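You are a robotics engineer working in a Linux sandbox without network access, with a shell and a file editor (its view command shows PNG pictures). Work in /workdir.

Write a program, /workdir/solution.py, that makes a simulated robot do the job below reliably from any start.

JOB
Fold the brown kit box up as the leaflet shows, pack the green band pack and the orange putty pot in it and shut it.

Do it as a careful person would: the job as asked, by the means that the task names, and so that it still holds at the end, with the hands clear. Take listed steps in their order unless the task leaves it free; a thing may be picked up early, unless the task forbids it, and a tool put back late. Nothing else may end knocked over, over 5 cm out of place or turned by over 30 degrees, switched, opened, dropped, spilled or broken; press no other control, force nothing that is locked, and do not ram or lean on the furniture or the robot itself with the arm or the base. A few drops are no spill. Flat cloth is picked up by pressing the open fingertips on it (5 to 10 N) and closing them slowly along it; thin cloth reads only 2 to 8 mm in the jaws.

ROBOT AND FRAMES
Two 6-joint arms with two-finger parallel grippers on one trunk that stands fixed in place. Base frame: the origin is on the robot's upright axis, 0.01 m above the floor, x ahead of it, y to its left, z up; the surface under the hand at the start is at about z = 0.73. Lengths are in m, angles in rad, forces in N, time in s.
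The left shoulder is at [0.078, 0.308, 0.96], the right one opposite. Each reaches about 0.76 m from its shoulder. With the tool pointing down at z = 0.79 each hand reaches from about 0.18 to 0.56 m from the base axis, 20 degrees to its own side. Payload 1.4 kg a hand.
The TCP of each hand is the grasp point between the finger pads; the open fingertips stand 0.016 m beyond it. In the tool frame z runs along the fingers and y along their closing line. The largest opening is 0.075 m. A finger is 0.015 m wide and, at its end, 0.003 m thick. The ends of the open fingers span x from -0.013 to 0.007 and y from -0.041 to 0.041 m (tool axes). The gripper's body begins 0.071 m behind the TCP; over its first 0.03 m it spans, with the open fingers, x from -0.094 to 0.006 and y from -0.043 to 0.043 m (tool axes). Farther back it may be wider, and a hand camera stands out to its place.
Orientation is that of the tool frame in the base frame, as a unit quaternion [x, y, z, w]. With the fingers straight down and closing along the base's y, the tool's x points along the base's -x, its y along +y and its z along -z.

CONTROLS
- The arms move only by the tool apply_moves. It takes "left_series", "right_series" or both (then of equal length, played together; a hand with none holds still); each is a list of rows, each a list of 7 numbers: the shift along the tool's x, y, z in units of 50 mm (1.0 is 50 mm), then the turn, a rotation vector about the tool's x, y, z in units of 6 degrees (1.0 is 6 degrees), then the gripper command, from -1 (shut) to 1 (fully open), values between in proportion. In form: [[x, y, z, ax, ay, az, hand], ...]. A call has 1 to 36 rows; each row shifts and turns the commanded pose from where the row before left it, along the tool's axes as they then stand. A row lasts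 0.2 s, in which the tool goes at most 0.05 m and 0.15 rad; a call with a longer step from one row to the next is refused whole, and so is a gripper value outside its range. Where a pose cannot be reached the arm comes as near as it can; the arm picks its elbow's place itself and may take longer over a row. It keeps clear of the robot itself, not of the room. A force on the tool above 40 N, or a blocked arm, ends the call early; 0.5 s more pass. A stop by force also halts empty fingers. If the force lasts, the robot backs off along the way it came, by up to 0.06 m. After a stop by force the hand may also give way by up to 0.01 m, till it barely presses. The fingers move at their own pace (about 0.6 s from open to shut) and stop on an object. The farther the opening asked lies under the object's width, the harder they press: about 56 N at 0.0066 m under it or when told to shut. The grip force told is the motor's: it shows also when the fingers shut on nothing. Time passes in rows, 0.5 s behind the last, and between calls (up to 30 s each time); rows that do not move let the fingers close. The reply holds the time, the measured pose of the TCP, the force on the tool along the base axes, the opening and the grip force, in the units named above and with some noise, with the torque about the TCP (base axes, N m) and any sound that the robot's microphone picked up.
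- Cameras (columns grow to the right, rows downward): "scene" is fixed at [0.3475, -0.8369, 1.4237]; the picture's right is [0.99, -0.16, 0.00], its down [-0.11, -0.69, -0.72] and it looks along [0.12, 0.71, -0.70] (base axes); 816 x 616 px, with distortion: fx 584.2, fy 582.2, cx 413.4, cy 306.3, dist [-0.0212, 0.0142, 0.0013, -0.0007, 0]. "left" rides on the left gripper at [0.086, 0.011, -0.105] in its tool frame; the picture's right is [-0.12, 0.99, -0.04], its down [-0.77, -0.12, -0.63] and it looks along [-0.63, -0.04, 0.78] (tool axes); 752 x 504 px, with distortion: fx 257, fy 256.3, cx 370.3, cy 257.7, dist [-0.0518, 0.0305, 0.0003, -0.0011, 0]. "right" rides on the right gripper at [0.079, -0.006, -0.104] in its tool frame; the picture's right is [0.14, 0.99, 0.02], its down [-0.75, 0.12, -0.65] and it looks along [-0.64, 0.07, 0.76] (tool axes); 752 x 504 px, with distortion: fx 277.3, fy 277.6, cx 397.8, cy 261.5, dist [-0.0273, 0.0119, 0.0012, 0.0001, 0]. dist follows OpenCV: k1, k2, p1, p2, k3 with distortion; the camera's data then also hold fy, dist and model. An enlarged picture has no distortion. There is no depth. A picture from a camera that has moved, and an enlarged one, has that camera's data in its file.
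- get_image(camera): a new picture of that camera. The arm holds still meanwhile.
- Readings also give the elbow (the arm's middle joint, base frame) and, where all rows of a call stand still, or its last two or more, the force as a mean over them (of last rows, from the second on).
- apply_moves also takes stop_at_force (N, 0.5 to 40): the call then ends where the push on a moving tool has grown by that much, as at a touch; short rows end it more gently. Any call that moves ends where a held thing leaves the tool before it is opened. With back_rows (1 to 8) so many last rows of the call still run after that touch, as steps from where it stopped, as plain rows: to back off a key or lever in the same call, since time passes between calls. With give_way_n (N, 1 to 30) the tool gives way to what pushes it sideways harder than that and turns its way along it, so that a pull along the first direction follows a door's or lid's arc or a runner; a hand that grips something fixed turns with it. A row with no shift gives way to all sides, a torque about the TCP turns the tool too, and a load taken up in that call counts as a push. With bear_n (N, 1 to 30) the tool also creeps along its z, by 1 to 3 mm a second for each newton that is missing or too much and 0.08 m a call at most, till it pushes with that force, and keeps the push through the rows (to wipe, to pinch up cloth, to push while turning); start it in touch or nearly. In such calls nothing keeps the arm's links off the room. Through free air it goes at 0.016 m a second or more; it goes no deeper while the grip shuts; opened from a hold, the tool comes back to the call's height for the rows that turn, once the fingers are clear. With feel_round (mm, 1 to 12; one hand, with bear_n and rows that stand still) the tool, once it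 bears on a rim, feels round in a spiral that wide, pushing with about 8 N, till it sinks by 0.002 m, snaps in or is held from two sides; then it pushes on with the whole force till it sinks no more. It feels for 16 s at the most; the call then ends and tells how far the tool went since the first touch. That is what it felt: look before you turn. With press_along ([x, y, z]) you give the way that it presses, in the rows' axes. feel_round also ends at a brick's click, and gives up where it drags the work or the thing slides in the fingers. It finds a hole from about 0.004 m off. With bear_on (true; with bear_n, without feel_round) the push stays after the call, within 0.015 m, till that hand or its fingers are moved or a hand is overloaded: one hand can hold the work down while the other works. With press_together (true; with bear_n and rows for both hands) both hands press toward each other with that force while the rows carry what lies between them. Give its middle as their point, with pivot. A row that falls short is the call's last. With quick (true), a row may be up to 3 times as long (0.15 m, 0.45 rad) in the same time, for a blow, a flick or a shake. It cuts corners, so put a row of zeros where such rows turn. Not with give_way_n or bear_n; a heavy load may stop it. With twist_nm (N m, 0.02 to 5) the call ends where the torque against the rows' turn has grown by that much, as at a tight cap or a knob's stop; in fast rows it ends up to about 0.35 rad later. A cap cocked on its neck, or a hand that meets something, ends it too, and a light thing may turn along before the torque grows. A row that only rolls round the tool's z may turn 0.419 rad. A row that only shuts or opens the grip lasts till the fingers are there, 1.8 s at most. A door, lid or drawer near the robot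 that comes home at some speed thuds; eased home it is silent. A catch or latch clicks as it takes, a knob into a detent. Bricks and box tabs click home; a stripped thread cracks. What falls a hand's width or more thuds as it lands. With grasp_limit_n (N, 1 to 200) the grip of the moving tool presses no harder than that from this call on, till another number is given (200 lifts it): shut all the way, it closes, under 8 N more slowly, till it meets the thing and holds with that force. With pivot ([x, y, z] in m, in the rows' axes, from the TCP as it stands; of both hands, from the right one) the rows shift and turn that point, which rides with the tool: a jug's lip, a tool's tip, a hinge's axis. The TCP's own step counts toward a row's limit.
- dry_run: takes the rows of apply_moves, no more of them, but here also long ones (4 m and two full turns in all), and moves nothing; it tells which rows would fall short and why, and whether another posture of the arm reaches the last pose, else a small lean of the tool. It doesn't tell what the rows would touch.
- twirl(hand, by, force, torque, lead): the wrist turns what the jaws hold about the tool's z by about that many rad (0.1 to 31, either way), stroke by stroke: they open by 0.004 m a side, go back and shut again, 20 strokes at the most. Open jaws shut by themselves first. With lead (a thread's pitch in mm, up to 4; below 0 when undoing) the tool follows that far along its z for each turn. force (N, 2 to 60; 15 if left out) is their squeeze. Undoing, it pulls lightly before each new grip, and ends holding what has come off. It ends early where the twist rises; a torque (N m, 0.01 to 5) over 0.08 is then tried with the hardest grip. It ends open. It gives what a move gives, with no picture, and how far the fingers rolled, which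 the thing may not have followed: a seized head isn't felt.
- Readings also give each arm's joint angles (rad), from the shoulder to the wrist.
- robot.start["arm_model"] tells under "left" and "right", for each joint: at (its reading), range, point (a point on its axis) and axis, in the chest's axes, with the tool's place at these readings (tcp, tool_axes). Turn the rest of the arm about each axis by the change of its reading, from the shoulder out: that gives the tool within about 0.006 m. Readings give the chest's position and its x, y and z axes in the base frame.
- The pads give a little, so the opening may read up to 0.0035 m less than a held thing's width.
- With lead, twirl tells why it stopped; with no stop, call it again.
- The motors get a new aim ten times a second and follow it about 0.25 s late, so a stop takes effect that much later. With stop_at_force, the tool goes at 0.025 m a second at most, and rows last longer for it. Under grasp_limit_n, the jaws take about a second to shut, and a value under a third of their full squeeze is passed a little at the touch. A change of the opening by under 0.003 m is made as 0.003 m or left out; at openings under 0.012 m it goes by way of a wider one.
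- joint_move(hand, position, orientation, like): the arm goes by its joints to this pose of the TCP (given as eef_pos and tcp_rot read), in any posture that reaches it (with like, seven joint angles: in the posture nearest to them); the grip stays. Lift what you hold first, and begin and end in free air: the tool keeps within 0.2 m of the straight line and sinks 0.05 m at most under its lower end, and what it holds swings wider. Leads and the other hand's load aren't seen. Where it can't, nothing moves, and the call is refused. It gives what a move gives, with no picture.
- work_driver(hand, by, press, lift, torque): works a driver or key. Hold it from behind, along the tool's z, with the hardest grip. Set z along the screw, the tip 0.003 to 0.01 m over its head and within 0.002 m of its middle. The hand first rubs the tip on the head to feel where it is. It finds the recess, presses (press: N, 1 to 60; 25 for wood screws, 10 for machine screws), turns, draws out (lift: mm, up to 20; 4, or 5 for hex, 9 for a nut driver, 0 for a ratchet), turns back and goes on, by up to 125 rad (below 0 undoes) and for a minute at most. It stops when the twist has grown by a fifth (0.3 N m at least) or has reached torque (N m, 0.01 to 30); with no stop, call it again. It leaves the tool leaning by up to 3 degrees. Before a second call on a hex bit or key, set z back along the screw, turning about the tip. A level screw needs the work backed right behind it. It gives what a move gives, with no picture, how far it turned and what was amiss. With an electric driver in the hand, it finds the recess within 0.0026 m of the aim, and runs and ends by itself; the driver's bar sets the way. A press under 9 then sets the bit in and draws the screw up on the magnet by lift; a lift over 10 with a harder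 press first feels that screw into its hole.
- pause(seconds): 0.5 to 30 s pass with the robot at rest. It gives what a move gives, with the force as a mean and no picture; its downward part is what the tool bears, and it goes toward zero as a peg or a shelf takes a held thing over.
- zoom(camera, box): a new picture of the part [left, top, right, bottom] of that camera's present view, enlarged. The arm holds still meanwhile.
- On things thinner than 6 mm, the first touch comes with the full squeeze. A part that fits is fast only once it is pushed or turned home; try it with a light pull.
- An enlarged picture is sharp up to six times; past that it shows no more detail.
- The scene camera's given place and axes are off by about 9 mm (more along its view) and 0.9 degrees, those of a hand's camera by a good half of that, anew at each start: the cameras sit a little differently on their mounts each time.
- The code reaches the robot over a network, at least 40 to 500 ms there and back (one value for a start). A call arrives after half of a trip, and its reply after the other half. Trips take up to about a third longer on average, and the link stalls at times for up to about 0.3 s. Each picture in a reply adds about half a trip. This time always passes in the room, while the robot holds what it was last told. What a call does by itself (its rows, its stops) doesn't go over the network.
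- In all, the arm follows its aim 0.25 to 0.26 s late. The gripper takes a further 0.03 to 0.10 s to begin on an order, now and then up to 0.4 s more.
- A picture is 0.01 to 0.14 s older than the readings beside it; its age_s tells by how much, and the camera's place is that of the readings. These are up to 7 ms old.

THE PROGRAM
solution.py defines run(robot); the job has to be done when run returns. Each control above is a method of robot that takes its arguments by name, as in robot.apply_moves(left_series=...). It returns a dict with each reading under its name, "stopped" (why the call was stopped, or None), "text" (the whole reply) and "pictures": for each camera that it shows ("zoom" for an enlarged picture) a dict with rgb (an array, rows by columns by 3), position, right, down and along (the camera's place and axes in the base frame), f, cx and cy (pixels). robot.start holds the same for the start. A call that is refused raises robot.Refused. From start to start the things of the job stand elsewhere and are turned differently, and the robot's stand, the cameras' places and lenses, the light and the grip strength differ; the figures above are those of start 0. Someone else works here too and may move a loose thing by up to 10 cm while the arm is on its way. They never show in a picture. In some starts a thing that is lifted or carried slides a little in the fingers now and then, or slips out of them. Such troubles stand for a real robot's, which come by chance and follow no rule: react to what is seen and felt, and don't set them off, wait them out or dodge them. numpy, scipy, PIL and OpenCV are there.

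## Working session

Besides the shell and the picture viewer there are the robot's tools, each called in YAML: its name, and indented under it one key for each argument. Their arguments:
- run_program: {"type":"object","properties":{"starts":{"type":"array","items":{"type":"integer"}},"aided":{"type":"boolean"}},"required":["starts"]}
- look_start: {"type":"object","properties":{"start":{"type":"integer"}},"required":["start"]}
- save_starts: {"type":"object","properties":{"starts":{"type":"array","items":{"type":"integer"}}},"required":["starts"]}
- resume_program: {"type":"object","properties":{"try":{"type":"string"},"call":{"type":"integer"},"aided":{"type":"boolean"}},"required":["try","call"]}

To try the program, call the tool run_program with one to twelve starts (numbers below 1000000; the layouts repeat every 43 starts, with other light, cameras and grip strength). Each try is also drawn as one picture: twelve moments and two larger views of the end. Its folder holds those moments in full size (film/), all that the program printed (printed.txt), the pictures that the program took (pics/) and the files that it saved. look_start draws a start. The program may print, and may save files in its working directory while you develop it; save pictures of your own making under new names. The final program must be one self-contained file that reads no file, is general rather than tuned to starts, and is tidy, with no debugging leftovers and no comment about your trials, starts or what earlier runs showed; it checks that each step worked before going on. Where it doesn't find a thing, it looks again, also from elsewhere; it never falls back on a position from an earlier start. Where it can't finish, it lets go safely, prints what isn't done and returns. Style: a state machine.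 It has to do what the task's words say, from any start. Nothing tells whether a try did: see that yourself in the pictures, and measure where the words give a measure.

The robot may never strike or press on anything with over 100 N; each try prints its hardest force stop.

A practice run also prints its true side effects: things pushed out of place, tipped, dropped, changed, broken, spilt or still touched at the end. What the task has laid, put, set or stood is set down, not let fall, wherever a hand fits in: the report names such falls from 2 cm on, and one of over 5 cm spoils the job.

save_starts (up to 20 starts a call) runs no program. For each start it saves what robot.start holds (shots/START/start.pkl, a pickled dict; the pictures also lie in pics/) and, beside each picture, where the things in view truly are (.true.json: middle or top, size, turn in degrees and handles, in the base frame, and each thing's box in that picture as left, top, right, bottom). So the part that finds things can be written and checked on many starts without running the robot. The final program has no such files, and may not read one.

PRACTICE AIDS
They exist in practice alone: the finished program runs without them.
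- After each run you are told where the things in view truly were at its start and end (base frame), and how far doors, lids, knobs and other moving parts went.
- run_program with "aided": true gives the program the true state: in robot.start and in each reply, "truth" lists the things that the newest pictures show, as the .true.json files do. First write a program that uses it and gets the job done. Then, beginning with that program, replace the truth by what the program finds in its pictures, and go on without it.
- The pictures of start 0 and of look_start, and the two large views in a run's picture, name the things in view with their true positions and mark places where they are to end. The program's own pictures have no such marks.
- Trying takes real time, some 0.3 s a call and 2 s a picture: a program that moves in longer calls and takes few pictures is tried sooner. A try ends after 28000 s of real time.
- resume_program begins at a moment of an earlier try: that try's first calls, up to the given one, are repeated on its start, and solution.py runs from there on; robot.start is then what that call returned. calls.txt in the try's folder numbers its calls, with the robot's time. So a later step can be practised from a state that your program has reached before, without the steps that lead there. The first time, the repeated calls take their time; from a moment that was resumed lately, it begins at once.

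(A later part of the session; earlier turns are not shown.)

```bash
cd /workdir && cat src/h_skills.py
```

```text
# ----------------------------------------------------------------------------
# Handling card
# ----------------------------------------------------------------------------

PITCH = (-38, 38)
SIGNS = (1, -1)
ON_FLOOR = (-65, 65), (-65, 65)
ON_LID = (-65, 65), (-230, -160)
ANYWHERE = (-76, 76), (-200, 170)
ELASTIC = 11.5
EARS_BENT_BACK = -12
ANY_COVER = {"back": (8, 22, 36, 50, 64, 78, 89), "lid": (16, 31, 46, 61, 76, 90)}
ROLLING = [(74, 40, 15), (84, 48, 20), (88, 50, 42), (88, 45, 82), (90, 55, 125)]
UNROLLED = {"front": (13, 27, 41, 54), "rim": (24,), "inner": (15, 35, 55, 73)}
LET_GO = {"front": (27, 41, 54, 88), "rim": (35, 75), "inner": (20, 45, 68, 104)}


def off_line(stroke, hold):
    """The cost of the turning moment that a stroke's first push has about the holding fingers."""
    return abs((hold.spot - stroke.base.spot(0, stroke.along)) @ stroke.base.axis) * 0.025 * stroke.pushes


class Hands(Rig):
    """The ways in which the robot handles the box."""

    keep = 0.64

    def __init__(self, robot):
        super().__init__(robot)
        self.rehearsed = []

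    def choose(self, *search):
        if self.rehearsed:
            log('planned', *self.rehearsed[0])
            return self.rehearsed.pop(0)
        room, plans = roomiest(*search)
        if room < TIGHT:
            raise NoRoom("the hands have no room for the next step")
        return plans

    def families(self, kind, given, choices, bounds, boxes=None):
        """The families of plans of a kind: one for each combination of the choices."""
        boxes = [self.belief.box] if boxes is None else boxes

        @functools.lru_cache
        def spaces(hand, touching):
            return [self.space(hand, touching, True, box) for box in boxes]

        def stands(plan):
            return ((space, *stand) for space in spaces(plan.hand, plan.touching) for stand in plan.stands(space.box))

        return [(functools.partial(kind, *given, *choice), bounds, stands) for choice in itertools.product(*choices)]

    def holds(self, area, force, folds, boxes=None):
        """The ways to hold the box down within an area, given in mm, among them the present hold."""
        area, found = np.array(area) * MM, []
        for hand in HANDS:
            way = area.mean(1) - apply(inverse(self.belief.box), SHOULDER[hand])[:2]
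            bearing = bearing_of(way)
            lean = -unit(way) * np.interp(np.linalg.norm(way), (0.42, 0.65), (0, 30))
            bounds = [*area, (bearing - 120, bearing + 120), *((mid - 35, mid + 35) for mid in lean)]
            found += self.families(Hold, (hand, force, folds), [], bounds, boxes)
        if self.hold and (np.abs(self.hold.spot[:2] - area.mean(1)) < np.ptp(area, axis=1) / 2 + MM).all():
            self.hold.cost, self.hold.force, self.hold.folds = 0, force, folds
            found += self.families(lambda: self.hold, (), [], [])
        return found

    def home_in(self, hand, place):
        """Brings a hand to a place that is given relative to the box, and looks till it is there."""
        for _ in range(3):
            pose, gap = place(self.belief.box)
            self.travel(hand, pose, gap)
            self.look(hand)
            if np.linalg.norm(apply(place(self.belief.box)[0], TIP) - apply(pose, TIP)) < 6 * MM:
                return
        raise Trouble("the hand does not find its place over the box")

    def take_places(self, strokes, area, force, folds=()):
        """Chooses a stroke, holds the box down for it and brings the other hand over its start."""
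        stroke, hold = self.choose(strokes, self.holds(area, force, folds), off_line)
        if hold is not self.hold:
            self.lift_off()
            self.hold_down(hold)
        self.home_in(stroke.hand, stroke.hover)
        return stroke

    def hold_down(self, hold):
        hand = hold.hand
        self.park(OTHER[hand])
        self.home_in(hand, hold.hover)
        self.land(hand, self.belief.box @ hold.local)
        self.felt_height(hand, hold.tip, hold.height, 11 * MM)
        self.hold, hold.pose = hold, self.belief.box @ hold.local
        self.move(hand, [self.brace(0 * Z)], 0.01)
        self.where(hand)
        self.belief.loosen_box(3 * MM, 1)

    def brace(self, push):
        """The holding hand's command against a push that is given in the box's frame."""
        hold = self.hold
        force = -0.7 * self.belief.box[:3, :3] @ (push * [1, 1, 0]) - hold.force * Z
        return pressing(hold.hand, hold.pose, force, hold.tip)

    def lift_off(self):
        if self.hold:
            hold, self.hold = self.hold, None
            pose = self.pose(hold.hand)
            self.move(hold.hand, [pose, hold.gap, hold.gap, shifted(pose, (hold.rise + 0.01) * Z)], 0.015)
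            self.belief.loosen_box(4 * MM, 1.5)

    def lower(self, stroke):
        """Brings the fingers down beside the card."""
        hand, box = stroke.hand, self.belief.box
        trim = self.settle(hand, stroke.hover(box)[0])
        self.move(hand, [shifted(stroke.hover(box, up)[0], trim) for up in (0.03, 0)], 0.015, stop_at_force=GUARD)
        log('lowered', round(self.lag(hand)[2] * 1000))
        if self.lag(hand)[2] > 10 * MM:
            raise Trouble("the fingers came down on the card")

    def work(self, stroke, stages, step=0.012):
        """Runs a stroke through these angles and forces, with the holding hand bracing against it."""
        box, rows = self.belief.box, []
        for angle, force in stages:
            rows.append({stroke.hand: stroke.command(box, angle, force),
                         self.hold.hand: self.brace(stroke.station(angle)[3] * force)})
        self.move_together(rows, step)

    def drive(self, stroke, angle, goal, force):
        """Takes a stroke on to the goal, pushing harder as long as the finger falls behind."""
        hand, most = stroke.hand, 2.5 * force + 1
        for _ in range(int((goal - angle) / 6) + 6):
            aim = min(angle + 16, goal)
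            self.work(stroke, [((angle + aim) / 2, force), (aim, force)])
            angle, miss = stroke.progress(self.belief.box, self.pose(hand), self.gap(hand), aim)
            log('drive', round(aim), round(angle), round(force, 1), round(miss * 1000))
            ang(self,hand)
            if angle > goal - 3 or miss > 0.4 * stroke.radius:
                break
            force = np.clip(force + 150 * stroke.radius * np.radians(aim - angle), 0, most)
        return min(angle, goal), force

    def ease_off(self, stroke, angle, force, rest):
        """Lets the crease set, follows the card back to where it rests, and lifts the hand."""
        self.call("pause", seconds=4)
        self.where(stroke.hand)
        ang(self,stroke.hand)
        self.work(stroke, [(angle + (rest - angle) * share, min(force, 3) * (1 - share))
                           for share in np.linspace(0.1, 1, 7)], 0.02)
        self.move(stroke.hand, [stroke.clear(self.belief.box, rest, 10 * MM, up) for up in (0, stroke.lift)], 0.02)
        self.belief.loosen_box(4 * MM, 2)

    def rests(self, peaks):
        """Where creases come to rest after being folded to these angles."""
        return {name: max(angle - ELASTIC, 0) * self.keep for name, angle in peaks.items()}

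    def pushes(self, kind, stages, hinges, keys, depth=0.0):
        panel = PANELS[hinges[-1]]
        edge = [(p - panel.hinge) @ panel.axis for p in panel.outline
                if (p - panel.hinge) @ panel.outward > panel.length - MM]
        along = (-0.015, 0.015) if hinges == FRONT else (min(edge) + 18 * MM, max(edge) - 18 * MM)
        return self.families(kind, (stages, hinges, keys, depth), [HANDS, SIGNS], [PITCH, along, (0.055 if hinges == LID else AJAR, OPEN)])

    def prise(self, hinges, keys, spots, force, peak=42):
        stages = [(angle, force) for angle in np.linspace(0, peak, 7)]
        stroke = self.take_places(self.pushes(Prise, stages[::6], hinges, keys), spots, 18 if hinges == LID else 24)
        hand, belief = stroke.hand, self.belief
        self.land(hand, stroke.hover(belief.box, 0)[0])
        tip = stroke.tip(stroke.gap)
        self.felt_height(hand, tip, -HALF_CARD)
        inward = -stroke.base.outward
        for back, push in ((7 * MM, 0), (2 * MM, 1.5), (-PLAY, 3), (-PLAY, 6), (-PLAY, force + 1)):
            pose = stroke.clear(belief.box, 0, back)[0]
            self.move_together([{hand: pressing(hand, pose, belief.box[:3, :3] @ (push * inward - 0.6 * force * Z), tip),
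                                 OTHER[hand]: self.brace(push * inward)}], 0.01)
        self.where(hand)
        self.expected = stroke.angles(peak * 0.36)
        self.work(stroke, stages[:3], 0.008)
        self.work(stroke, stages[3:], 0.02)
        reached, _ = stroke.progress(belief.box, self.pose(hand), self.gap(hand), peak + 36)
        self.expected = self.rests(stroke.angles(reached))
        self.ease_off(stroke, *stages[-1], peak * 0.36)
        self.look(hand)

    def push(self, hinges, keys, spots, peak, force=7.5):
        belief = self.belief
        start = sum(belief.angles[name] for name in hinges)
        panel = PANELS[hinges[-1]]
        depth = apply(panel_frame(hinges[-1], belief.angles), panel.spot(panel.length))[2] - 2 * MM
        stages = [(start, force), (max(start, 90), 4), (peak, 4)]
        stroke = self.take_places(self.pushes(Push, stages, hinges, keys, depth), spots, 24, folds_at(hinges, keys, peak))
        self.lower(stroke)
        self.expected = self.rests(stroke.angles(peak))
        self.expected.update({name: EARS_BENT_BACK for name in stroke.touching if name.endswith(" ear")})
        if start < 60:
            self.work(stroke, [(angle, np.interp(angle, (25, 60), (force, force * 0.6)))
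                               for angle in np.linspace(start, 60, 8)])
        self.where(stroke.hand)
        ang(self,stroke.hand)
        angle, force = self.drive(stroke, max(start, 60), peak, force * 0.45)
        self.ease_off(stroke, angle, force, sum(self.rests(stroke.angles(angle)).values()))
        self.look(stroke.hand)
        return angle

    def tuck(self, ear, spots, peak):
        belief, side = self.belief, PANELS[ear].parent
        start = belief.angles[ear]
        stages = [(start, 1), (max(start, 45), 2), (95, 1.5), (peak, 1.5)]
        strokes = self.families(Tuck, (stages, ear, belief.angles[side]), [HANDS],
                                [(-30, 25), (-9, -2), (-20, 30), (AJAR, OPEN)])
        stroke = self.take_places(strokes, spots, 18)
        self.lower(stroke)
        self.expected = {ear: ANY_ANGLE}
        if start < 50:
            self.work(stroke, [(angle, 1.5) for angle in np.linspace(start, 50, 8)], 0.012)
        self.where(stroke.hand)
        ang(self,stroke.hand)
        angle, force = self.drive(stroke, max(start, 50), peak, 1.2)
        self.ease_off(stroke, angle, force, self.rests({ear: angle})[ear])
        belief.expect(side, min(belief.angles[side], 81), 6)
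        self.look(*HANDS)
        return angle

    def roll(self, spots):
        """Rolls the inner wall over the ears, and keeps it there till its tabs have clicked."""
        belief = self.belief
        clasp, chock = self.choose(
            self.families(Clasp, ("left",), [SIGNS], [(-20, 20), (-0.025, 0.025)]),
            self.families(Chock, ("right", 15), [], [(-0.065, 0.065), (-180, 180), (-35, 35), (-45, -10)]))
        now = np.array([belief.angles[name] for name in FRONT])
        taut = np.minimum(now / self.keep + ELASTIC, ROLLING[-1])
        keys = [now, taut] + [np.maximum(taut, key) for key in ROLLING if (key > taut).any()]
        given = [(sum(now), 1), (150, 3), (185, 3), (270, 0)], keys, clasp.hand, clasp.flip, clasp.pitch, clasp.along
        stroke = self.take_places(self.families(Roll, given, [], [(-16, -8)]), spots, 18)
        self.lower(stroke)
        before = belief.angles
        try:
            self.roll_over(stroke, sum(now), np.clip(sum(taut), 150, 185))
            self.move_together([{clasp.hand: (clasp.pose(belief.box), 0.012), chock.hand: self.brace(0 * Z)}],
                               0.008, grasp_limit_n=35)
            self.pinch(clasp)
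            self.clinch(clasp, chock)
        finally:
            for name in ROLLED:
                belief.expect(name, before[name], 4)
            self.note_tabs()
        self.look(*HANDS)

    def note_tabs(self):
        """After a click the front of the box is finished; without one the wall may have sprung open."""
        self.expected = {} if self.clicked else LET_GO
        if self.clicked:
            self.locked = tuple(ROLLED)
            for name in ROLLED:
                self.belief.expect(name, {"rim": 81, "inner": 99}.get(name, 89.5), 0.5)

    def roll_over(self, stroke, start, taut):
        """Takes the inner wall down between the sides; where it jams on the ears, it eases off and tries harder."""
        hand, box = stroke.hand, self.belief.box
        self.work(stroke, [(angle, np.interp(angle, (start, taut), (1, 3))) for angle in np.linspace(start, taut, 9)])
        self.where(hand)
        fine(self,hand,*ROLLED)
        for most in (14, 18, 22, 25):
            angle, force = taut, 3.5
            while angle < 240 and force < most:
                aim = angle + 12
                self.work(stroke, [(aim, force)], 0.008)
                angle, miss = stroke.progress(box, shifted(self.pose(hand), 0.35 * MM * force * Z), self.gap(hand), aim)
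                log('drive', round(aim), round(angle), round(force, 1), round(miss * 1000))
                ang(self,hand)
                if miss > 16 * MM:
                    raise Trouble("the finger has slipped off the inner wall")
                force = max(force + 0.3 * (aim - angle - 3), 1)
            fine(self,hand,*ROLLED)
            if angle >= 240:
                return
            self.work(stroke, [(angle, 3), (170, 1), (155, 0), (155, 0)], 0.008)
            self.where(hand)
            taut = 150
        raise Trouble("the inner wall jams")

    def unroll(self, spots):
        """Opens a half-rolled wall, which would drag the ears along if it were raised as it is."""
        now = [self.belief.angles[name] for name in FRONT]
        stroke = self.take_places(self.families(Unroll, (now,), [HANDS, SIGNS], [PITCH, (-0.015, 0.015)]), spots, 20)
        self.lower(stroke)
        self.expected = UNROLLED
        self.work(stroke, stroke.stages)
        self.call("pause", seconds=4)
        fine(self,stroke.hand,*ROLLED)
        self.move(stroke.hand, [stroke.clear(self.belief.box, 4, -0.02, up) for up in (0.025, 0.08)], 0.015)
        self.belief.loosen_box(4 * MM, 2)
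        self.look(stroke.hand)

    def pinch(self, clasp):
        hand = clasp.hand
        for name, value in ROLLED.items():
            self.belief.expect(name, value, 2)
        self.move(hand, [SHUT, SHUT, SHUT], grasp_limit_n=35)
        self.where(hand)
        fine(self,hand,*ROLLED)
        if not 4 * MM < self.gap(hand) < 21 * MM or np.linalg.norm(self.lag(hand)) > 18 * MM:
            raise Trouble("the jaws do not hold the rolled wall")

    def bear_down(self, hand, pose, forces):
        self.move(hand, [pressing(hand, shifted(pose, -0.2 * MM * force * Z), -force * Z) for force in forces], 0.008)

    def come_over(self, plan):
        """Brings a hand over its place while the other one hides much of the box."""
        self.travel(plan.hand, *plan.hover(self.belief.box))
        with contextlib.suppress(Unseen):
            self.look(plan.hand)

    def presses(self, hands):
        return self.families(Press, (), [hands], [(-0.06, 0.06), (-180, 180), (-30, 30), (-10, 20)])

    def wedge(self, chock, push, down, others=()):
        """Pushes at the foot of the inner wall: from the floor, or without a downward force from just above it."""
        hand, box = chock.hand, self.belief.box
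        ahead = min(apply(inverse(box) @ self.pose(hand), chock.tip)[1] - chock.spot[1], 16 * MM) + 2 * MM
        pose = box @ shifted(chock.local, (0, ahead, 0 if down else 7 * MM))
        self.move_together([{hand: pressing(hand, pose, push * box[:3, 1] - down * Z, chock.tip), **dict(others)}], 0.008)

    def seat(self, clasp, chock):
        """Pushes the foot of the inner wall home against the pinching hand, and treads on the floor behind it."""
        hand, pose = clasp.hand, self.pose(clasp.hand)
        foot = apply(inverse(pose) @ self.belief.box, chock.spot)

        def shove(push, down=0):
            self.wedge(chock, push, down, {hand: pressing(hand, pose, -push * self.belief.box[:3, 1], foot)})
            self.where(*HANDS)

        for push in (2, 5, 8, 11, 14, 6, 14):
            shove(push)
            if push >= 8 and self.gap(hand) < 10.3 * MM:
                break
        fine(self,hand,*FRONT)
        for push, down in ((6, 0), (6, 5), (6, chock.force), (3, chock.force)):
            shove(push, down)
        self.move(hand, [pose, 0.013, 0.013, clasp.gap, clasp.gap, shifted(pose, 0.055 * Z)], 0.02)
        self.belief.loosen_box(4 * MM, 2)

    def clinch(self, clasp, chock):
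        """One hand keeps the foot of the inner wall in while the other presses the tabs into their slots."""
        belief, hand, other = self.belief, clasp.hand, chock.hand
        self.lift_off()
        self.come_over(chock)
        self.land(other, belief.box @ chock.local)
        for again in range(3):
            if again:
                self.come_over(clasp)
                self.move(hand, [clasp.hover(belief.box, up) for up in (0.04, 0)], 0.01)
                self.pinch(clasp)
            self.seat(clasp, chock)
            press, _ = self.choose(self.presses([hand] * 2), self.families(Still, (other, self.pose(other)), [], []))
            self.come_over(press)
            fine(self,hand,*FRONT)
            pose = self.land(hand, belief.box @ press.local)
            self.bear_down(hand, pose, (6, 12, 20, press.force))
            self.where(hand, other)
            fine(self,hand,*FRONT)
            for push, down in ((6, 1), (9, 0), (9, 5), (1, 5), (5, chock.force)):
                if not self.clicked:
                    self.wedge(chock, push, down)
                    fine(self,hand,*FRONT)
            if self.clicked or again == 2:
                clear = shifted(self.pose(other), -16 * MM * belief.box[:3, 1])
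                self.move(other, [self.pose(other), shifted(clear, 2 * MM * Z), shifted(clear, chock.rise * Z)], 0.008)
                self.where(hand, other)
                fine(self,hand,*FRONT)
            self.move(hand, [pose, press.hover(belief.box)], 0.012)
            belief.loosen_box(5 * MM, 2)
            if self.clicked:
                return

    def press_home(self):
        """Presses on a rolled wall whose tabs stand in their slots but have not clicked."""
        press, = self.choose(self.presses(HANDS))
        hand, belief = press.hand, self.belief
        self.lift_off()
        self.park(OTHER[hand])
        self.home_in(hand, press.hover)
        pose = self.land(hand, belief.box @ press.local)
        try:
            self.bear_down(hand, pose, (6, 12, 20, press.force, 15, press.force + 2))
            self.move(hand, [pose, press.hover(belief.box)], 0.012)
        finally:
            self.note_tabs()
        self.look(hand)

    def pokes(self, keys, hand, gap=SHUT):
        return self.families(Poke, (keys, gap, hand), [(-1, -1)], [PITCH, (-0.03, 0.03), (-0.7, 0.7)])

    def follow(self, poke, first, last, step=0.015):
        self.move(poke.hand, [poke.command(self.belief.box, *stage) for stage in poke.leg(first, last)], step)

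    def raise_back(self):
        """Swings the lid up from under its edge, slides down behind it and pushes the back wall upright."""
        belief = self.belief
        now = *_, flap = [belief.angles[name] for name in COVER]
        _, y, z = apply(panel_frame("lid", belief.angles), PANELS["flap"].hinge) / MM
        lean = np.interp(sum(now), (65, 95), (-46, -32))
        keys = [("floor", y - 32, -max(z - 18, 12), now, lean + 7, 0), ("lid", 140, 17, now, lean, 1.5),
                ("lid", 134, 10, (4, 30, flap), lean - 2, 1), ("lid", 131, 0, (14, 34, flap), -50, 0.6),
                ("lid", 131, 0, (19, 37, flap), -62, 0.4), ("lid", 30, 0, (22, 46, flap), -62, 0.5),
                ("lid", 8, 0, (55, 32, flap), -58, 1), ("back", 44, 0, (72, 28, flap), -50, 1.5),
                ("back", 44, -4, (91, 28, flap), -35, 3), ("back", 50, 0, (55, 25, flap), -55, 0),
                ("floor", -200, -65, (45, 22, flap), -45, 0)]
        poke, clamp = self.choose(self.pokes(keys, "right"), self.families(
            Clamp, ({"back": 91, "lid": 29}, "left"), [SIGNS], [PITCH, (-0.05, 0.05), (0, 30)]))
        self.lift_off()
        self.park("right")
        self.home_in("left", clamp.hover)
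        clamp.pose = shifted(belief.box @ clamp.local, self.settle("left", clamp.hover(belief.box)[0]))
        self.move("left", [clamp.pose, SHUT, SHUT], 0.012, grasp_limit_n=6)
        self.hold = clamp
        self.home_in("right", poke.hover)
        self.lower(poke)
        self.expected = {"back": 42, "lid": 22}
        self.follow(poke, 0, 5)
        fine(self,'right',*COVER)
        self.follow(poke, 5, 8)
        self.call("pause", seconds=4)
        fine(self,'right',*COVER)
        self.follow(poke, 8, 10)
        self.lift_off()
        belief.loosen_box(8 * MM, 3)
        self.look("left", "right")

    def shut_lid(self):
        """One hand brings the lid over, with a finger behind the box; the other stops the box and bends the flap in."""
        belief = self.belief
        now = *_, flap = [belief.angles[name] for name in COVER]
        over, bent, entered, caught, home = (90, 65, flap), (90, 65, 115), (90, 77, 107), (90, 85, 99), (90, 91, 90)
        lean = np.clip(sum(now[:2]) - 118, -62, -36)
        back_keys = [("lid", 70, 25, now, lean, 0), ("lid", 70, 0, now, lean, 0.3),
                     ("lid", 60, 0, (86, max(now[1], 44), flap), -36, 1), ("lid", 56, 0, (90, 61, flap), -35, 1),
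                     ("lid", 70, 0, over, -33, 0.8), ("lid", 70, 0, entered, -28, 2.5), ("lid", 70, 0, caught, -24, 4),
                     ("lid", 70, 0, home, -20, 6), ("lid", 70, 60, home, -20, 0)]
        front_keys = [("floor", 100, -44, now, 33, 0), ("floor", 86, -44, over, 35, 0), ("floor", 118, -65, over, 30, 0),
                      ("flap", 28, 15, over, 25, 0), ("flap", 28, 0, over, 25, 0.5), ("flap", 28, 0, bent, 30, 2.5),
                      ("flap", 23, 0, entered, 30, 2.5), ("flap", 6, 0, caught, 30, 1.5), ("flap", 0, 25, caught, 25, 0),
                      ("flap", -25, 20, caught, 25, 0), ("lid", 135, 22, caught, 25, 0), ("lid", 135, 0, home, 25, 6),
                      ("lid", 135, 40, home, 25, 0)]
        back, = self.choose(self.pokes(back_keys, "right", OPEN))
        front, = self.choose(self.pokes(front_keys, "left"))
        self.park("right")
        self.home_in("left", front.hover)
        self.lower(front)
        self.follow(front, 0, 1)
        self.home_in("right", lambda box: back.hover(box, 0.012))
        aside = [front.clear(belief.box, 2, 0, up) for up in (0, 0.085)]
        try:
            self.follow(back, 0, 4)
            self.where(*HANDS)
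            self.move("left", aside, 0.015)
            self.enter_flap(back, front, self.poise_lid(back, front))
            self.follow(back, 6, 7, 0.008)
            fine(self,'left',*COVER)
            self.follow(front, 8, 11, 0.008)
            self.where(*HANDS)
            fine(self,'left',*COVER)
            self.follow(front, 11, 12)
            self.follow(back, 7, 8, 0.01)
        finally:
            belief.loosen_box(8 * MM, 3)
            for name, angle in zip(COVER, (60, 45, flap)):
                belief.expect(name, angle, 5)
            self.move("left", aside[1:], 0.015)
            self.move("right", [back.clear(belief.box, number, 0, 0.02) for number in (3, 2, 0)], 0.015)

    def poise_lid(self, back, front):
        """Holds the lid at the height at which its flap clears the front wall; gives the shift that this takes."""
        belief, over, trim = self.belief, back.angles(4), 0 * Z
        for _ in range(4):
            for name, angle in over.items():
                belief.expect(name, angle, 2 if name == "back" else 5)
            belief.loosen_box(6 * MM, 2)
            self.home_in("left", lambda box: front.clear(box, 3, 0, 0.035))
            short = sum(over[name] - belief.angles[name] for name in COVER[:2])
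            if abs(short) < 2.5:
                return trim
            trim = np.clip(trim - np.radians(short) * 0.06 * Z, -0.02, 0.02)
            self.move("right", [shifted(back.command(belief.box, 4, 0.8)[0], trim)], 0.01)
        raise Trouble("the lid does not come to the right height")

    def enter_flap(self, back, front, trim):
        box = self.belief.box

        def backing(number, push):
            pose, _ = back.command(box, *back.leg(number, number)[0])
            return pressing("right", shifted(pose, trim), 0.7 * push * box[:3, 1])

        for key in range(3, 8):
            self.move_together([{"left": front.command(box, number, force), "right": backing(np.clip(number - 1, 4, 6), force)}
                                for number, force in front.leg(key, key + 1)], 0.008)
            self.where(*HANDS)
            ang(self,'left')

    def drag(self, stand):
        """Slides the flat blank to another stand under pressing fingertips."""
        belief, goal = self.belief, self.belief.box_at(stand)
        self.lift_off()
        hold, = self.choose(self.holds(((-10, 25), (-50, -20)), 10, (), [belief.box, goal]))
        self.hold_down(hold)
        hand, way = hold.hand, (goal - belief.box)[:3, 3] * [1, 1, 0]
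        self.move(hand, [pressing(hand, shifted(hold.pose, share * way), hold.force * (0.4 * unit(way) - Z), hold.tip)
                         for share in np.linspace(0, 1, 4)], 0.008)
        self.where(hand)
        x, y, _ = belief.box[:3, 3] + apply(self.pose(hand) - hold.pose, hold.tip)
        self.lift_off()
        belief.expect_box(x, y, belief.yaw, 10 * MM, 5)
        self.look(hand, "scene")

    def grips(self, walls, stand):
        return self.families(Grip, (self.belief.angles,), [walls, HANDS, SIGNS], [(-48, 48), (-0.055, 0.055)],
                             [self.belief.box, self.belief.box_at(stand)])

    def grip_wall(self, grip):
        self.lift_off()
        self.park(OTHER[grip.hand])
        self.home_in(grip.hand, grip.hover)
        box = self.belief.box
        self.move(grip.hand, [grip.hover(box, 0.04), grip.hover(box, 0), (grip.pose(box), SHUT), SHUT], 0.015, grasp_limit_n=30)
        self.where(grip.hand)

    def slide(self, grip, stand):
        box, goal = self.belief.box, self.belief.box_at(stand)
        self.move(grip.hand, [grip.pose(blend(box, goal, share), 0, 2 * MM) for share in np.linspace(0, 1, 6)], 0.012)
        self.where(*HANDS)
        goal = shifted(goal, self.lag(grip.hand) * [1, 1, 0])
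        self.move(grip.hand, [grip.pose(goal), grip.hover(goal, 0), AJAR, grip.hover(goal, 0.06)], 0.012)
        self.belief.expect_box(*goal[:2, 3], stand[2], 6 * MM, 3)
        if self.belief.angles[grip.wall] < 82:
            self.expected = {grip.wall: 84}

    def shift(self, walls, stand):
        """Slides the box to another stand by one of its upright walls."""
        grip, = self.choose(self.grips(walls, stand))
        self.grip_wall(grip)
        self.slide(grip, stand)
        self.look(grip.hand, "scene")

    def draw_out(self, walls, covered, stand):
        """Draws the blank from under a cloth that lies on these points, while the other hand keeps the cloth in place."""
        belief, way = self.belief, self.belief.box[:3, 1]
        x, y, _ = apply(inverse(belief.box), covered).T
        spot = np.clip(x[y >= np.median(y)].mean(), -0.06, 0.06), y.max() + 8 * MM
        pins = self.families(Pin, (spot, np.ptp(y) + 20 * MM), [], [(60, 120), (-5, 5), (15, 40)])
        pin, grip = self.choose(pins, self.grips(walls, stand))
        hand = pin.hand
        self.grip_wall(grip)
        self.home_in(hand, pin.hover)
        start = shifted(self.land(hand, belief.box @ pin.local), 2 * MM * Z)
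        end = shifted(start, -pin.length * way)
        pinning = pressing(hand, shifted(end, -4 * MM * Z), -pin.force * Z)
        self.move(hand, [start, end, SHUT, SHUT, pinning], 0.006, grasp_limit_n=30)
        self.where(hand)
        fine(self,hand,'flap')
        self.slide(grip, stand)
        fine(self,hand,'flap')
        self.move(hand, [end, pin.gap, pin.gap, pin.gap, *(shifted(start, up * Z) for up in (5 * MM, 0.08))], 0.012)
        self.look(grip.hand, "scene")

    def viewpoint(self, hand, target, turn, sway, height):
        peer, = self.choose(self.families(Peer, (hand, target, turn, sway, height), [], [(-0.05, 0.2), (5, 38), (0, 0.08)]))
        return peer.pose

    def calibrate(self, hand):
        self.park(OTHER[hand])
        views = []
        for spot, turn, sway, height in (((0, 0, 0), 70, 15, 0.16), ((0.04, 0, 0), 0, 0, 0.19),
                                         ((0.06, 0.04, 0), -70, -15, 0.1)):
            self.travel(hand, self.viewpoint(hand, apply(self.belief.box, spot), turn, sway, height), OPEN)
            views.append(self.picture(hand))
        find_fingertips(self.belief, hand, views)
        for view in views:
            self.take_in([view], {})
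        return views
```

```bash
cd /workdir && cat src/k_job.py
```

```text
# ----------------------------------------------------------------------------
# The job, as a state machine
# ----------------------------------------------------------------------------

SIDES = ("near", "far")
EARS = ("far back ear", "near back ear", "far front ear", "near front ear")
HINGE = [(0,), (180,)]
RAISING = [(0, 0, 0), (5, 20, 15), (10, 42, 20), (30, 43, 20), (65, 44, 20), (90, 50, 22)]
LIFTED, SHUT_ANGLE = 9, 175
NEAREST = 0.285

# Where the box should stand for a step (x, distance from the instruments, yaw), a spot beside
# the card that must be free for a fingertip, and how to vary the stand; lengths in mm.
NEARBY = np.array([(0, 0, 0), (0, 0, -10), (0, 0, 10), (25, 0, 0), (-25, 0, 0), (0, 35, 0), (0, -35, 0),
                   (-25, 0, -18), (25, 0, 18)])
AFAR = np.array([(0, 0, 0), (0, 100, 0), (-25, -60, 0), (0, 170, 0), (0, 100, 25), (0, 170, -25), (0, 230, 0)])
Place = collections.namedtuple("Place", "x distance yaw spot variations", defaults=[(0, 0), NEARBY])
WALL_PLACE = Place(395, 245, -6, (0, 200))
LID_PLACE = Place(385, 175, 3, (0, -315))
PACK_PLACE = Place(385, 175, 3, variations=AFAR)
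SHUT_PLACE = Place(385, 232, 3)

# The angle at which a crease should rest, below which it is folded again, and below which it
# is of no use; the furthest that it can be folded; where the box is held; and where it stands.
Crease = collections.namedtuple("Crease", "rest good least furthest hold place")
CREASES = {
    "near": Crease(91, 79, 66, 153, ON_FLOOR, Place(405, 250, 8, (-153, 0))),
    "far": Crease(91, 79, 66, 153, ON_FLOOR, Place(385, 250, 5, (153, -30))),
    "far back ear": Crease(92, 87, 78, 160, ANYWHERE, WALL_PLACE),
    "near back ear": Crease(92, 87, 78, 160, ANYWHERE, WALL_PLACE),
    "far front ear": Crease(78, 68, 58, 155, ANYWHERE, WALL_PLACE),
    "near front ear": Crease(78, 68, 58, 155, ANYWHERE, WALL_PLACE),
    "far wing": Crease(97, 91, 84, 172, ON_LID, Place(370, 115, 0, (142, -230))),
    "near wing": Crease(97, 91, 84, 172, ON_LID, Place(395, 115, 6, (-142, -230))),
    "flap": Crease(66, 56, 45, 150, ON_LID, Place(390, 115, 4, (0, -343))),
}


class Defeat(Exception):
    """The job cannot be finished."""


class Job(Packer):
    """Each state makes one step, or finds its part done, and gives the next state."""

    def __init__(self, robot):
        super().__init__(robot)
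        self.tries, self.covered = collections.Counter(), []

    @property
    def walls(self):
        """The sides by which the box can be gripped."""
        return [side for side in SIDES if self.belief.angles[side] > 60]

    def run(self):
        state, upset = self.survey, False
        try:
            while state:
                try:
                    if upset:
                        self.recover()
                    upset = False
                    state = state()
                    checkpoint(self, state)
                except (Trouble, self.robot.Refused) as trouble:
                    log('TROUBLE', trouble)
                    upset = True
                    self.count(state.__name__, 8, trouble)
        except Defeat as defeat:
            print("Not done: %s, and all that follows it (%s)." % (state.__doc__.lower().rstrip("."), defeat))
        self.withdraw()

    def count(self, what, most, complaint):
        """Counts a try at something, and gives the number of earlier ones."""
        self.tries[what] += 1
        if self.tries[what] > most:
            raise Defeat(complaint)
        return self.tries[what] - 1

    def let_go(self):
        """Frees and lifts the working hand and then the holding one; a carried item is kept."""
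        holding, self.hold = self.hold and self.hold.hand, None
        for hand in sorted(HANDS, key=lambda name: name == holding):
            gap = SHUT if self.carrying(hand) else min(self.gap(hand) + 0.015, OPEN)
            rise = self.table + 0.11 - apply(self.pose(hand), TIP)[2]
            if rise > 0:
                with contextlib.suppress(Trouble):
                    self.move(hand, [self.pose(hand), gap, gap, shifted(self.pose(hand), rise * Z)], 0.015)
        if self.taken and not self.carrying(self.taken.hand):
            self.taken.item.fallen, self.taken = True, None

    def withdraw(self):
        """Gets the hands clear; a carried item is set down first, if it can be where it was taken."""
        quietly = contextlib.suppress(Trouble, self.robot.Refused)
        self.let_go()
        take = self.taken
        if take:
            with quietly:
                self.carry(take.pose(0.05))
            with quietly:
                pose = self.aim(take.hand)
                self.set_down(shifted(pose, apply(take.pose(0) - pose, TIP) * Z), take.gap, 0.05)
        for hand in HANDS:
            with quietly:
                self.park(hand)

    def recover(self):
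        """After a step has gone wrong: gets clear and sees anew where the box is and how it is folded."""
        self.let_go()
        self.rehearsed = []
        if self.map and not self.taken:
            for hand in HANDS:
                with contextlib.suppress(Trouble):
                    self.park(hand)
            self.belief.loosen_box(8 * MM, 3)
            if self.tries["fold", COVER]:
                self.inspect_lid()
            else:
                self.inspect(self.expected)

    def inspect(self, folds):
        """Looks at the box with each hand's camera in turn."""
        frames = panel_frames(self.belief.angles)
        target = np.mean([0 * Z] + [apply(frames[name], PANELS[name].hinge) for name in folds], 0) * [1, 1, 0]
        self.lift_off()
        turn = CHANCE.uniform(-25, 25)
        views = [self.peer(hand, apply(self.belief.box, target), turn) for hand in HANDS]
        self.take_in(views, folds, True)
        for item in self.loose:
            self.sight(item, views)

    def inspect_lid(self):
        """Sees how far the lid is shut, with the hands clear of wherever it may stand."""
        swing = [apply(self.belief.box @ panel_frame(name, {**self.belief.angles, "back": back, "lid": lid}), PANELS[name].outline)
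                 for name in COVER for back, lid in ((40, 20), (50, 40), (65, 55), (88, 65), (90, 90))]
        for hand in HANDS:
            self.park(hand)
        views, turn = [self.picture("scene")], CHANCE.uniform(-25, 25)
        self.obstacles["lid"] = np.vstack(swing)
        try:
            for hand in HANDS:
                with contextlib.suppress(NoRoom):
                    views.append(self.peer(hand, self.belief.box[:3, 3], turn))
        finally:
            del self.obstacles["lid"]
        self.take_in(views, ANY_COVER)

    def crowding(self, stand, spot):
        """By how much, at this stand, the card lacks free table, and a spot beside it."""
        belief = self.belief
        rim = np.vstack([a + (np.roll(a, 1, 0) - a) * share for a in outlines(belief.angles) for share in (0, 0.33, 0.67)])
        rim, pose = rim[rim[:, 2] < 0.025], belief.box_at(stand)
        spot = apply(pose, [(*spot, 0)] * np.array(MM))
        return np.maximum([6 * MM - self.map.clearance(apply(pose, rim)).min(),
                           -self.map.clearance(apply(blend(belief.box, pose, 0.5), rim)).min() / 2,
                           0.1 - self.map.support(pose[:3, 3]),
                           18 * MM - self.map.clearance(spot).min(), 14 * MM - self.map.support(spot).min()], 0)

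    def stands(self, place):
        """Free stands for the box near a place; first the present one, if it is nearly as good."""
        def misfit(stand, wish):
            distance = self.map.before_fence(stand * (1, 1, 0))
            return np.r_[((stand[0] / MM, distance / MM, stand[2]) - wish) / (20, 20, 7),
                         self.crowding(stand, place.spot) / (5 * MM)]

        for number, wish in enumerate(place[:3] + place.variations):
            ideal = np.array([wish[0] * MM, self.map.before_fence(wish[0] * MM * X) - wish[1] * MM, wish[2]])
            best = min((least_squares(misfit, ideal + offset, x_scale=(0.02, 0.02, 7), diff_step=0.01, args=(wish,))
                        for offset in block((-0.02, 0.02), (-0.02, 0.02), (-8, 8))), key=lambda result: result.cost)
            if number == 0 and (misfit(self.belief.stand, wish) ** 2).sum() / 2 < best.cost + 1.5:
                yield self.belief.stand
            yield best.x

    def perform(self, place, step):
        """Makes a step, after sliding the box to where the hands have room for it."""
        belief, rehearsals = self.belief, []
        for stand in self.stands(place) if self.walls else [belief.stand]:
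            rehearsals.append(Rehearsal(self, stand, step))
            log('stand', (stand * [1000, 1000, 1]).round(), round(rehearsals[-1].room * 1000, 1), round(self.crowding(stand, place.spot).max() * 1000))
            if rehearsals[-1].room > (4 * rehearsals[-1].elsewhere - 0.7 * len(rehearsals)) * MM:
                break
        best = max(rehearsals, key=lambda rehearsal: rehearsal.room - 2.5 * MM * rehearsal.elsewhere)
        if best.room < TIGHT:
            raise NoRoom("the hands have no room for the next step")
        if best.elsewhere:
            self.shift(self.walls, best.stand)
        self.rehearsed = best.plans if (np.abs(belief.stand - best.stand) < (8 * MM, 8 * MM, 2.5)).all() else []
        return step(self)

    def wanting(self, names):
        """Those of these creases that have to be folded further."""
        return [name for name in names if self.belief.angles[name]
                < (CREASES[name].good if self.tries["fold", name] < 2 else CREASES[name].least)]

    def next_stroke(self, name):
        """Lifts a flat panel off the table, or folds it so far that it springs back to its rest."""
        crease = CREASES[name]
        peak = min(ELASTIC + crease.rest / self.keep, crease.furthest)
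        if name in EARS:
            return lambda hands: hands.tuck(name, crease.hold, peak)
        if self.belief.angles[name] > LIFTED:
            return lambda hands: hands.push((name,), HINGE, crease.hold, peak, 7.5 if name in SIDES else 6)
        force = (9 if name in SIDES else 8) + self.tries["lift", name]
        return lambda hands: hands.prise((name,), HINGE, crease.hold, force)

    def crease(self, name):
        """Makes the next stroke on a crease, and learns how much of a fold the card keeps."""
        crease, belief = CREASES[name], self.belief
        reached = self.perform(crease.place, self.next_stroke(name))
        if belief.doubt(name) > 4 and (reached or belief.angles[name] <= LIFTED):
            self.inspect({name: ANY_ANGLE})
        if reached is None:
            self.count(("lift", name), 5, "the %s panel does not lift" % name)
            return
        self.count(("fold", name), 5, "the %s panel does not stay folded" % name)
        if belief.angles[name] > 0.6 * crease.rest and reached > 90:
            self.keep = np.clip(belief.angles[name] / (reached - ELASTIC), 0.4, 0.8)

    def survey(self):
        """Finding the box."""
        belief = self.belief
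        if locate_box(belief, [self.overview(), *map(self.picture, HANDS)], np.arange(0, 360, 4), {}) < 0.6:
            for hand in HANDS:
                self.travel(hand, forward(hand, PARKED[hand] * CHANCE.uniform(0.3, 1, 6)), OPEN)
            raise Trouble("no flat box is to be seen")
        sides = apply(belief.box, np.vstack(outlines({})))[:, 1]
        self.obstacles = {"left": block((0, 1), (sides.max(), 1), (0, self.table + 0.125)),
                          "right": block((0.2, 1), (-1, sides.min()), (0, self.table + 0.07))}
        views = self.calibrate("right") + self.calibrate("left")
        self.park("left")
        views.append(self.overview())
        fit_box(belief, views[-1:])
        self.map = TableMap(belief, views)
        self.obstacles = dict(self.map.pieces)
        for item in self.items:
            self.sight(item, views)
        self.covered = cloth_on_flap(belief, views)
        log('covered', len(self.covered))
        return self.sides

    def bring_out(self):
        """Sliding the blank out to where both hands have room."""
        def unease(stand):
            return self.crowding(stand, CREASES["far"].place.spot).sum() - stand[0] / 5

        stands = [self.belief.stand + distance * heading(bearing)
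                  for distance in np.arange(30, 91, 10) * MM for bearing in range(-45, 46, 15)]
        self.tries["drag"] += 1
        with contextlib.suppress(NoRoom):
            self.drag(min(stands, key=unease))
        return self.sides

    def uncover(self):
        """Drawing the blank from under a cloth."""
        belief = self.belief
        distance = min(0.06, self.map.before_fence(belief.box[:3, 3]) - 0.205)

        def ease(stand):
            room = Rehearsal(self, belief.stand, lambda hands: hands.draw_out(self.walls, self.covered, stand)).room
            log('draw', stand * 1000, room * 1000, self.crowding(stand, (0, 0)) * 1000)
            return min(room, ENOUGH) - self.crowding(stand, (0, 0)).sum() / 2

        stands = [belief.stand + distance * heading(belief.yaw + bearing) for bearing in (90, 75, 105, 120)]
        with contextlib.suppress(NoRoom):
            self.draw_out(self.walls, self.covered, max(stands, key=ease))
        self.tries["draw"] += 1
        self.covered = cloth_on_flap(belief, [self.peer("right", apply(belief.box, PANELS["flap"].hinge))])
        log('covered', len(self.covered))
        return self.sides

    def sides(self):
        """Folding the sides up."""
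        def ease(side):
            room = Rehearsal(self, self.belief.stand, self.next_stroke(side)).room
            return min(room, ENOUGH) - self.crowding(self.belief.stand, CREASES[side].place.spot).sum() / 2

        if not self.walls and self.belief.stand[0] < NEAREST and len(self.covered) < 8 and self.tries["drag"] < 3:
            return self.bring_out
        if self.walls and len(self.covered) >= (8, 20, np.inf)[self.tries["draw"]]:
            return self.uncover
        order = sorted(SIDES, key=self.belief.angles.get, reverse=True)
        if self.belief.angles[order[0]] <= LIFTED:
            order.sort(key=ease, reverse=True)
        return self.fold_all(order, self.sides, self.ears)

    def fold_all(self, names, this, following):
        wanting = self.wanting(names)
        if wanting:
            self.crease(wanting[0])
        return this if wanting else following

    def ears(self):
        """Turning the ears in."""
        if not self.wanting(EARS):
            self.inspect({})
        return self.fold_all(EARS, self.ears, self.front)

    def front(self):
        """Rolling the front wall over till its tabs click."""
        if self.clicked:
            self.note_tabs()
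            return self.wings
        behind, angles = ((-65, 65), (-65, 0)), self.belief.angles
        rolled = sum(angles[name] for name in FRONT)
        if rolled > 245:
            self.count(("press", FRONT), 3, "the tabs do not click")
            self.perform(WALL_PLACE, Hands.press_home)
        elif rolled > 120:
            self.count(("unroll", FRONT), 5, "the front wall does not open again")
            self.perform(WALL_PLACE, lambda hands: hands.unroll(behind))
        elif apply(panel_frame("inner", angles), PANELS["inner"].spot(PANELS["inner"].length))[2] < 9 * MM:
            force = 8 + self.count(("lift", FRONT), 6, "the front wall does not lift") / 2
            self.perform(WALL_PLACE, lambda hands: hands.prise(FRONT, RAISING, behind, force, 70))
        elif rolled < (35 if self.tries["fold", FRONT] > 1 else 56):
            self.count(("fold", FRONT), 6, "the front wall does not stay up")
            self.perform(WALL_PLACE, lambda hands: hands.push(FRONT, RAISING, behind, 140, 6))
        else:
            self.count(("roll", FRONT), 4, "the tabs do not click")
            self.perform(WALL_PLACE, lambda hands: hands.roll(((-65, 65), (-200, 0))))
        return self.front

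    def wings(self):
        """Creasing the lid's wings and flap."""
        return self.fold_all(["far wing", "near wing", "flap"], self.wings, self.back)

    def back(self):
        """Raising the back wall and the lid."""
        if self.belief.angles["back"] > 22:
            return self.pack
        if self.belief.angles["lid"] + self.belief.angles["back"] < 10:
            earlier = self.count(("lift", LID), 5, "the lid does not lift")
            spots = (-45, 45), (20, 50)
            self.perform(LID_PLACE, lambda hands: hands.prise(LID, HINGE, spots, 7 + earlier / 2, 40 + 2 * earlier))
        else:
            self.count(("fold", LID), 4, "the back wall does not stay up")
            self.perform(LID_PLACE, Hands.raise_back)
        return self.back

    def pack(self):
        """Packing the band pack and the putty pot."""
        if self.taken:
            self.put()
        for item in self.loose:
            item.fallen &= self.tries["pack"] < 6
            self.seek(item)
        if not self.loose:
            return self.shut
        self.count("take", 12, "the %s cannot be taken" % self.loose[0].name)
        steps = [functools.partial(Packer.fetch, item=item) for item in self.loose]
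        if steps[1:]:
            steps.sort(key=lambda step: Rehearsal(self, self.belief.stand, step).strain)
        self.perform(PACK_PLACE, steps[0])
        return self.pack

    def shut(self):
        """Shutting the lid."""
        self.locked = tuple(ROLLED) + EARS
        if self.belief.angles["back"] + self.belief.angles["lid"] < 51 and self.tries["fold", LID] < 3:
            self.tries["fold", LID] += 1
            self.perform(LID_PLACE, Hands.raise_back)
            return self.shut
        self.count(("fold", COVER), 6, "the lid does not stay shut")
        self.perform(SHUT_PLACE, Hands.shut_lid)
        return self.check

    def check(self):
        """Seeing that the lid stays shut."""
        self.inspect_lid()
        return None if self.belief.angles["back"] + self.belief.angles["lid"] > SHUT_ANGLE else self.shut


def run(robot):
    Job(robot).run()
```

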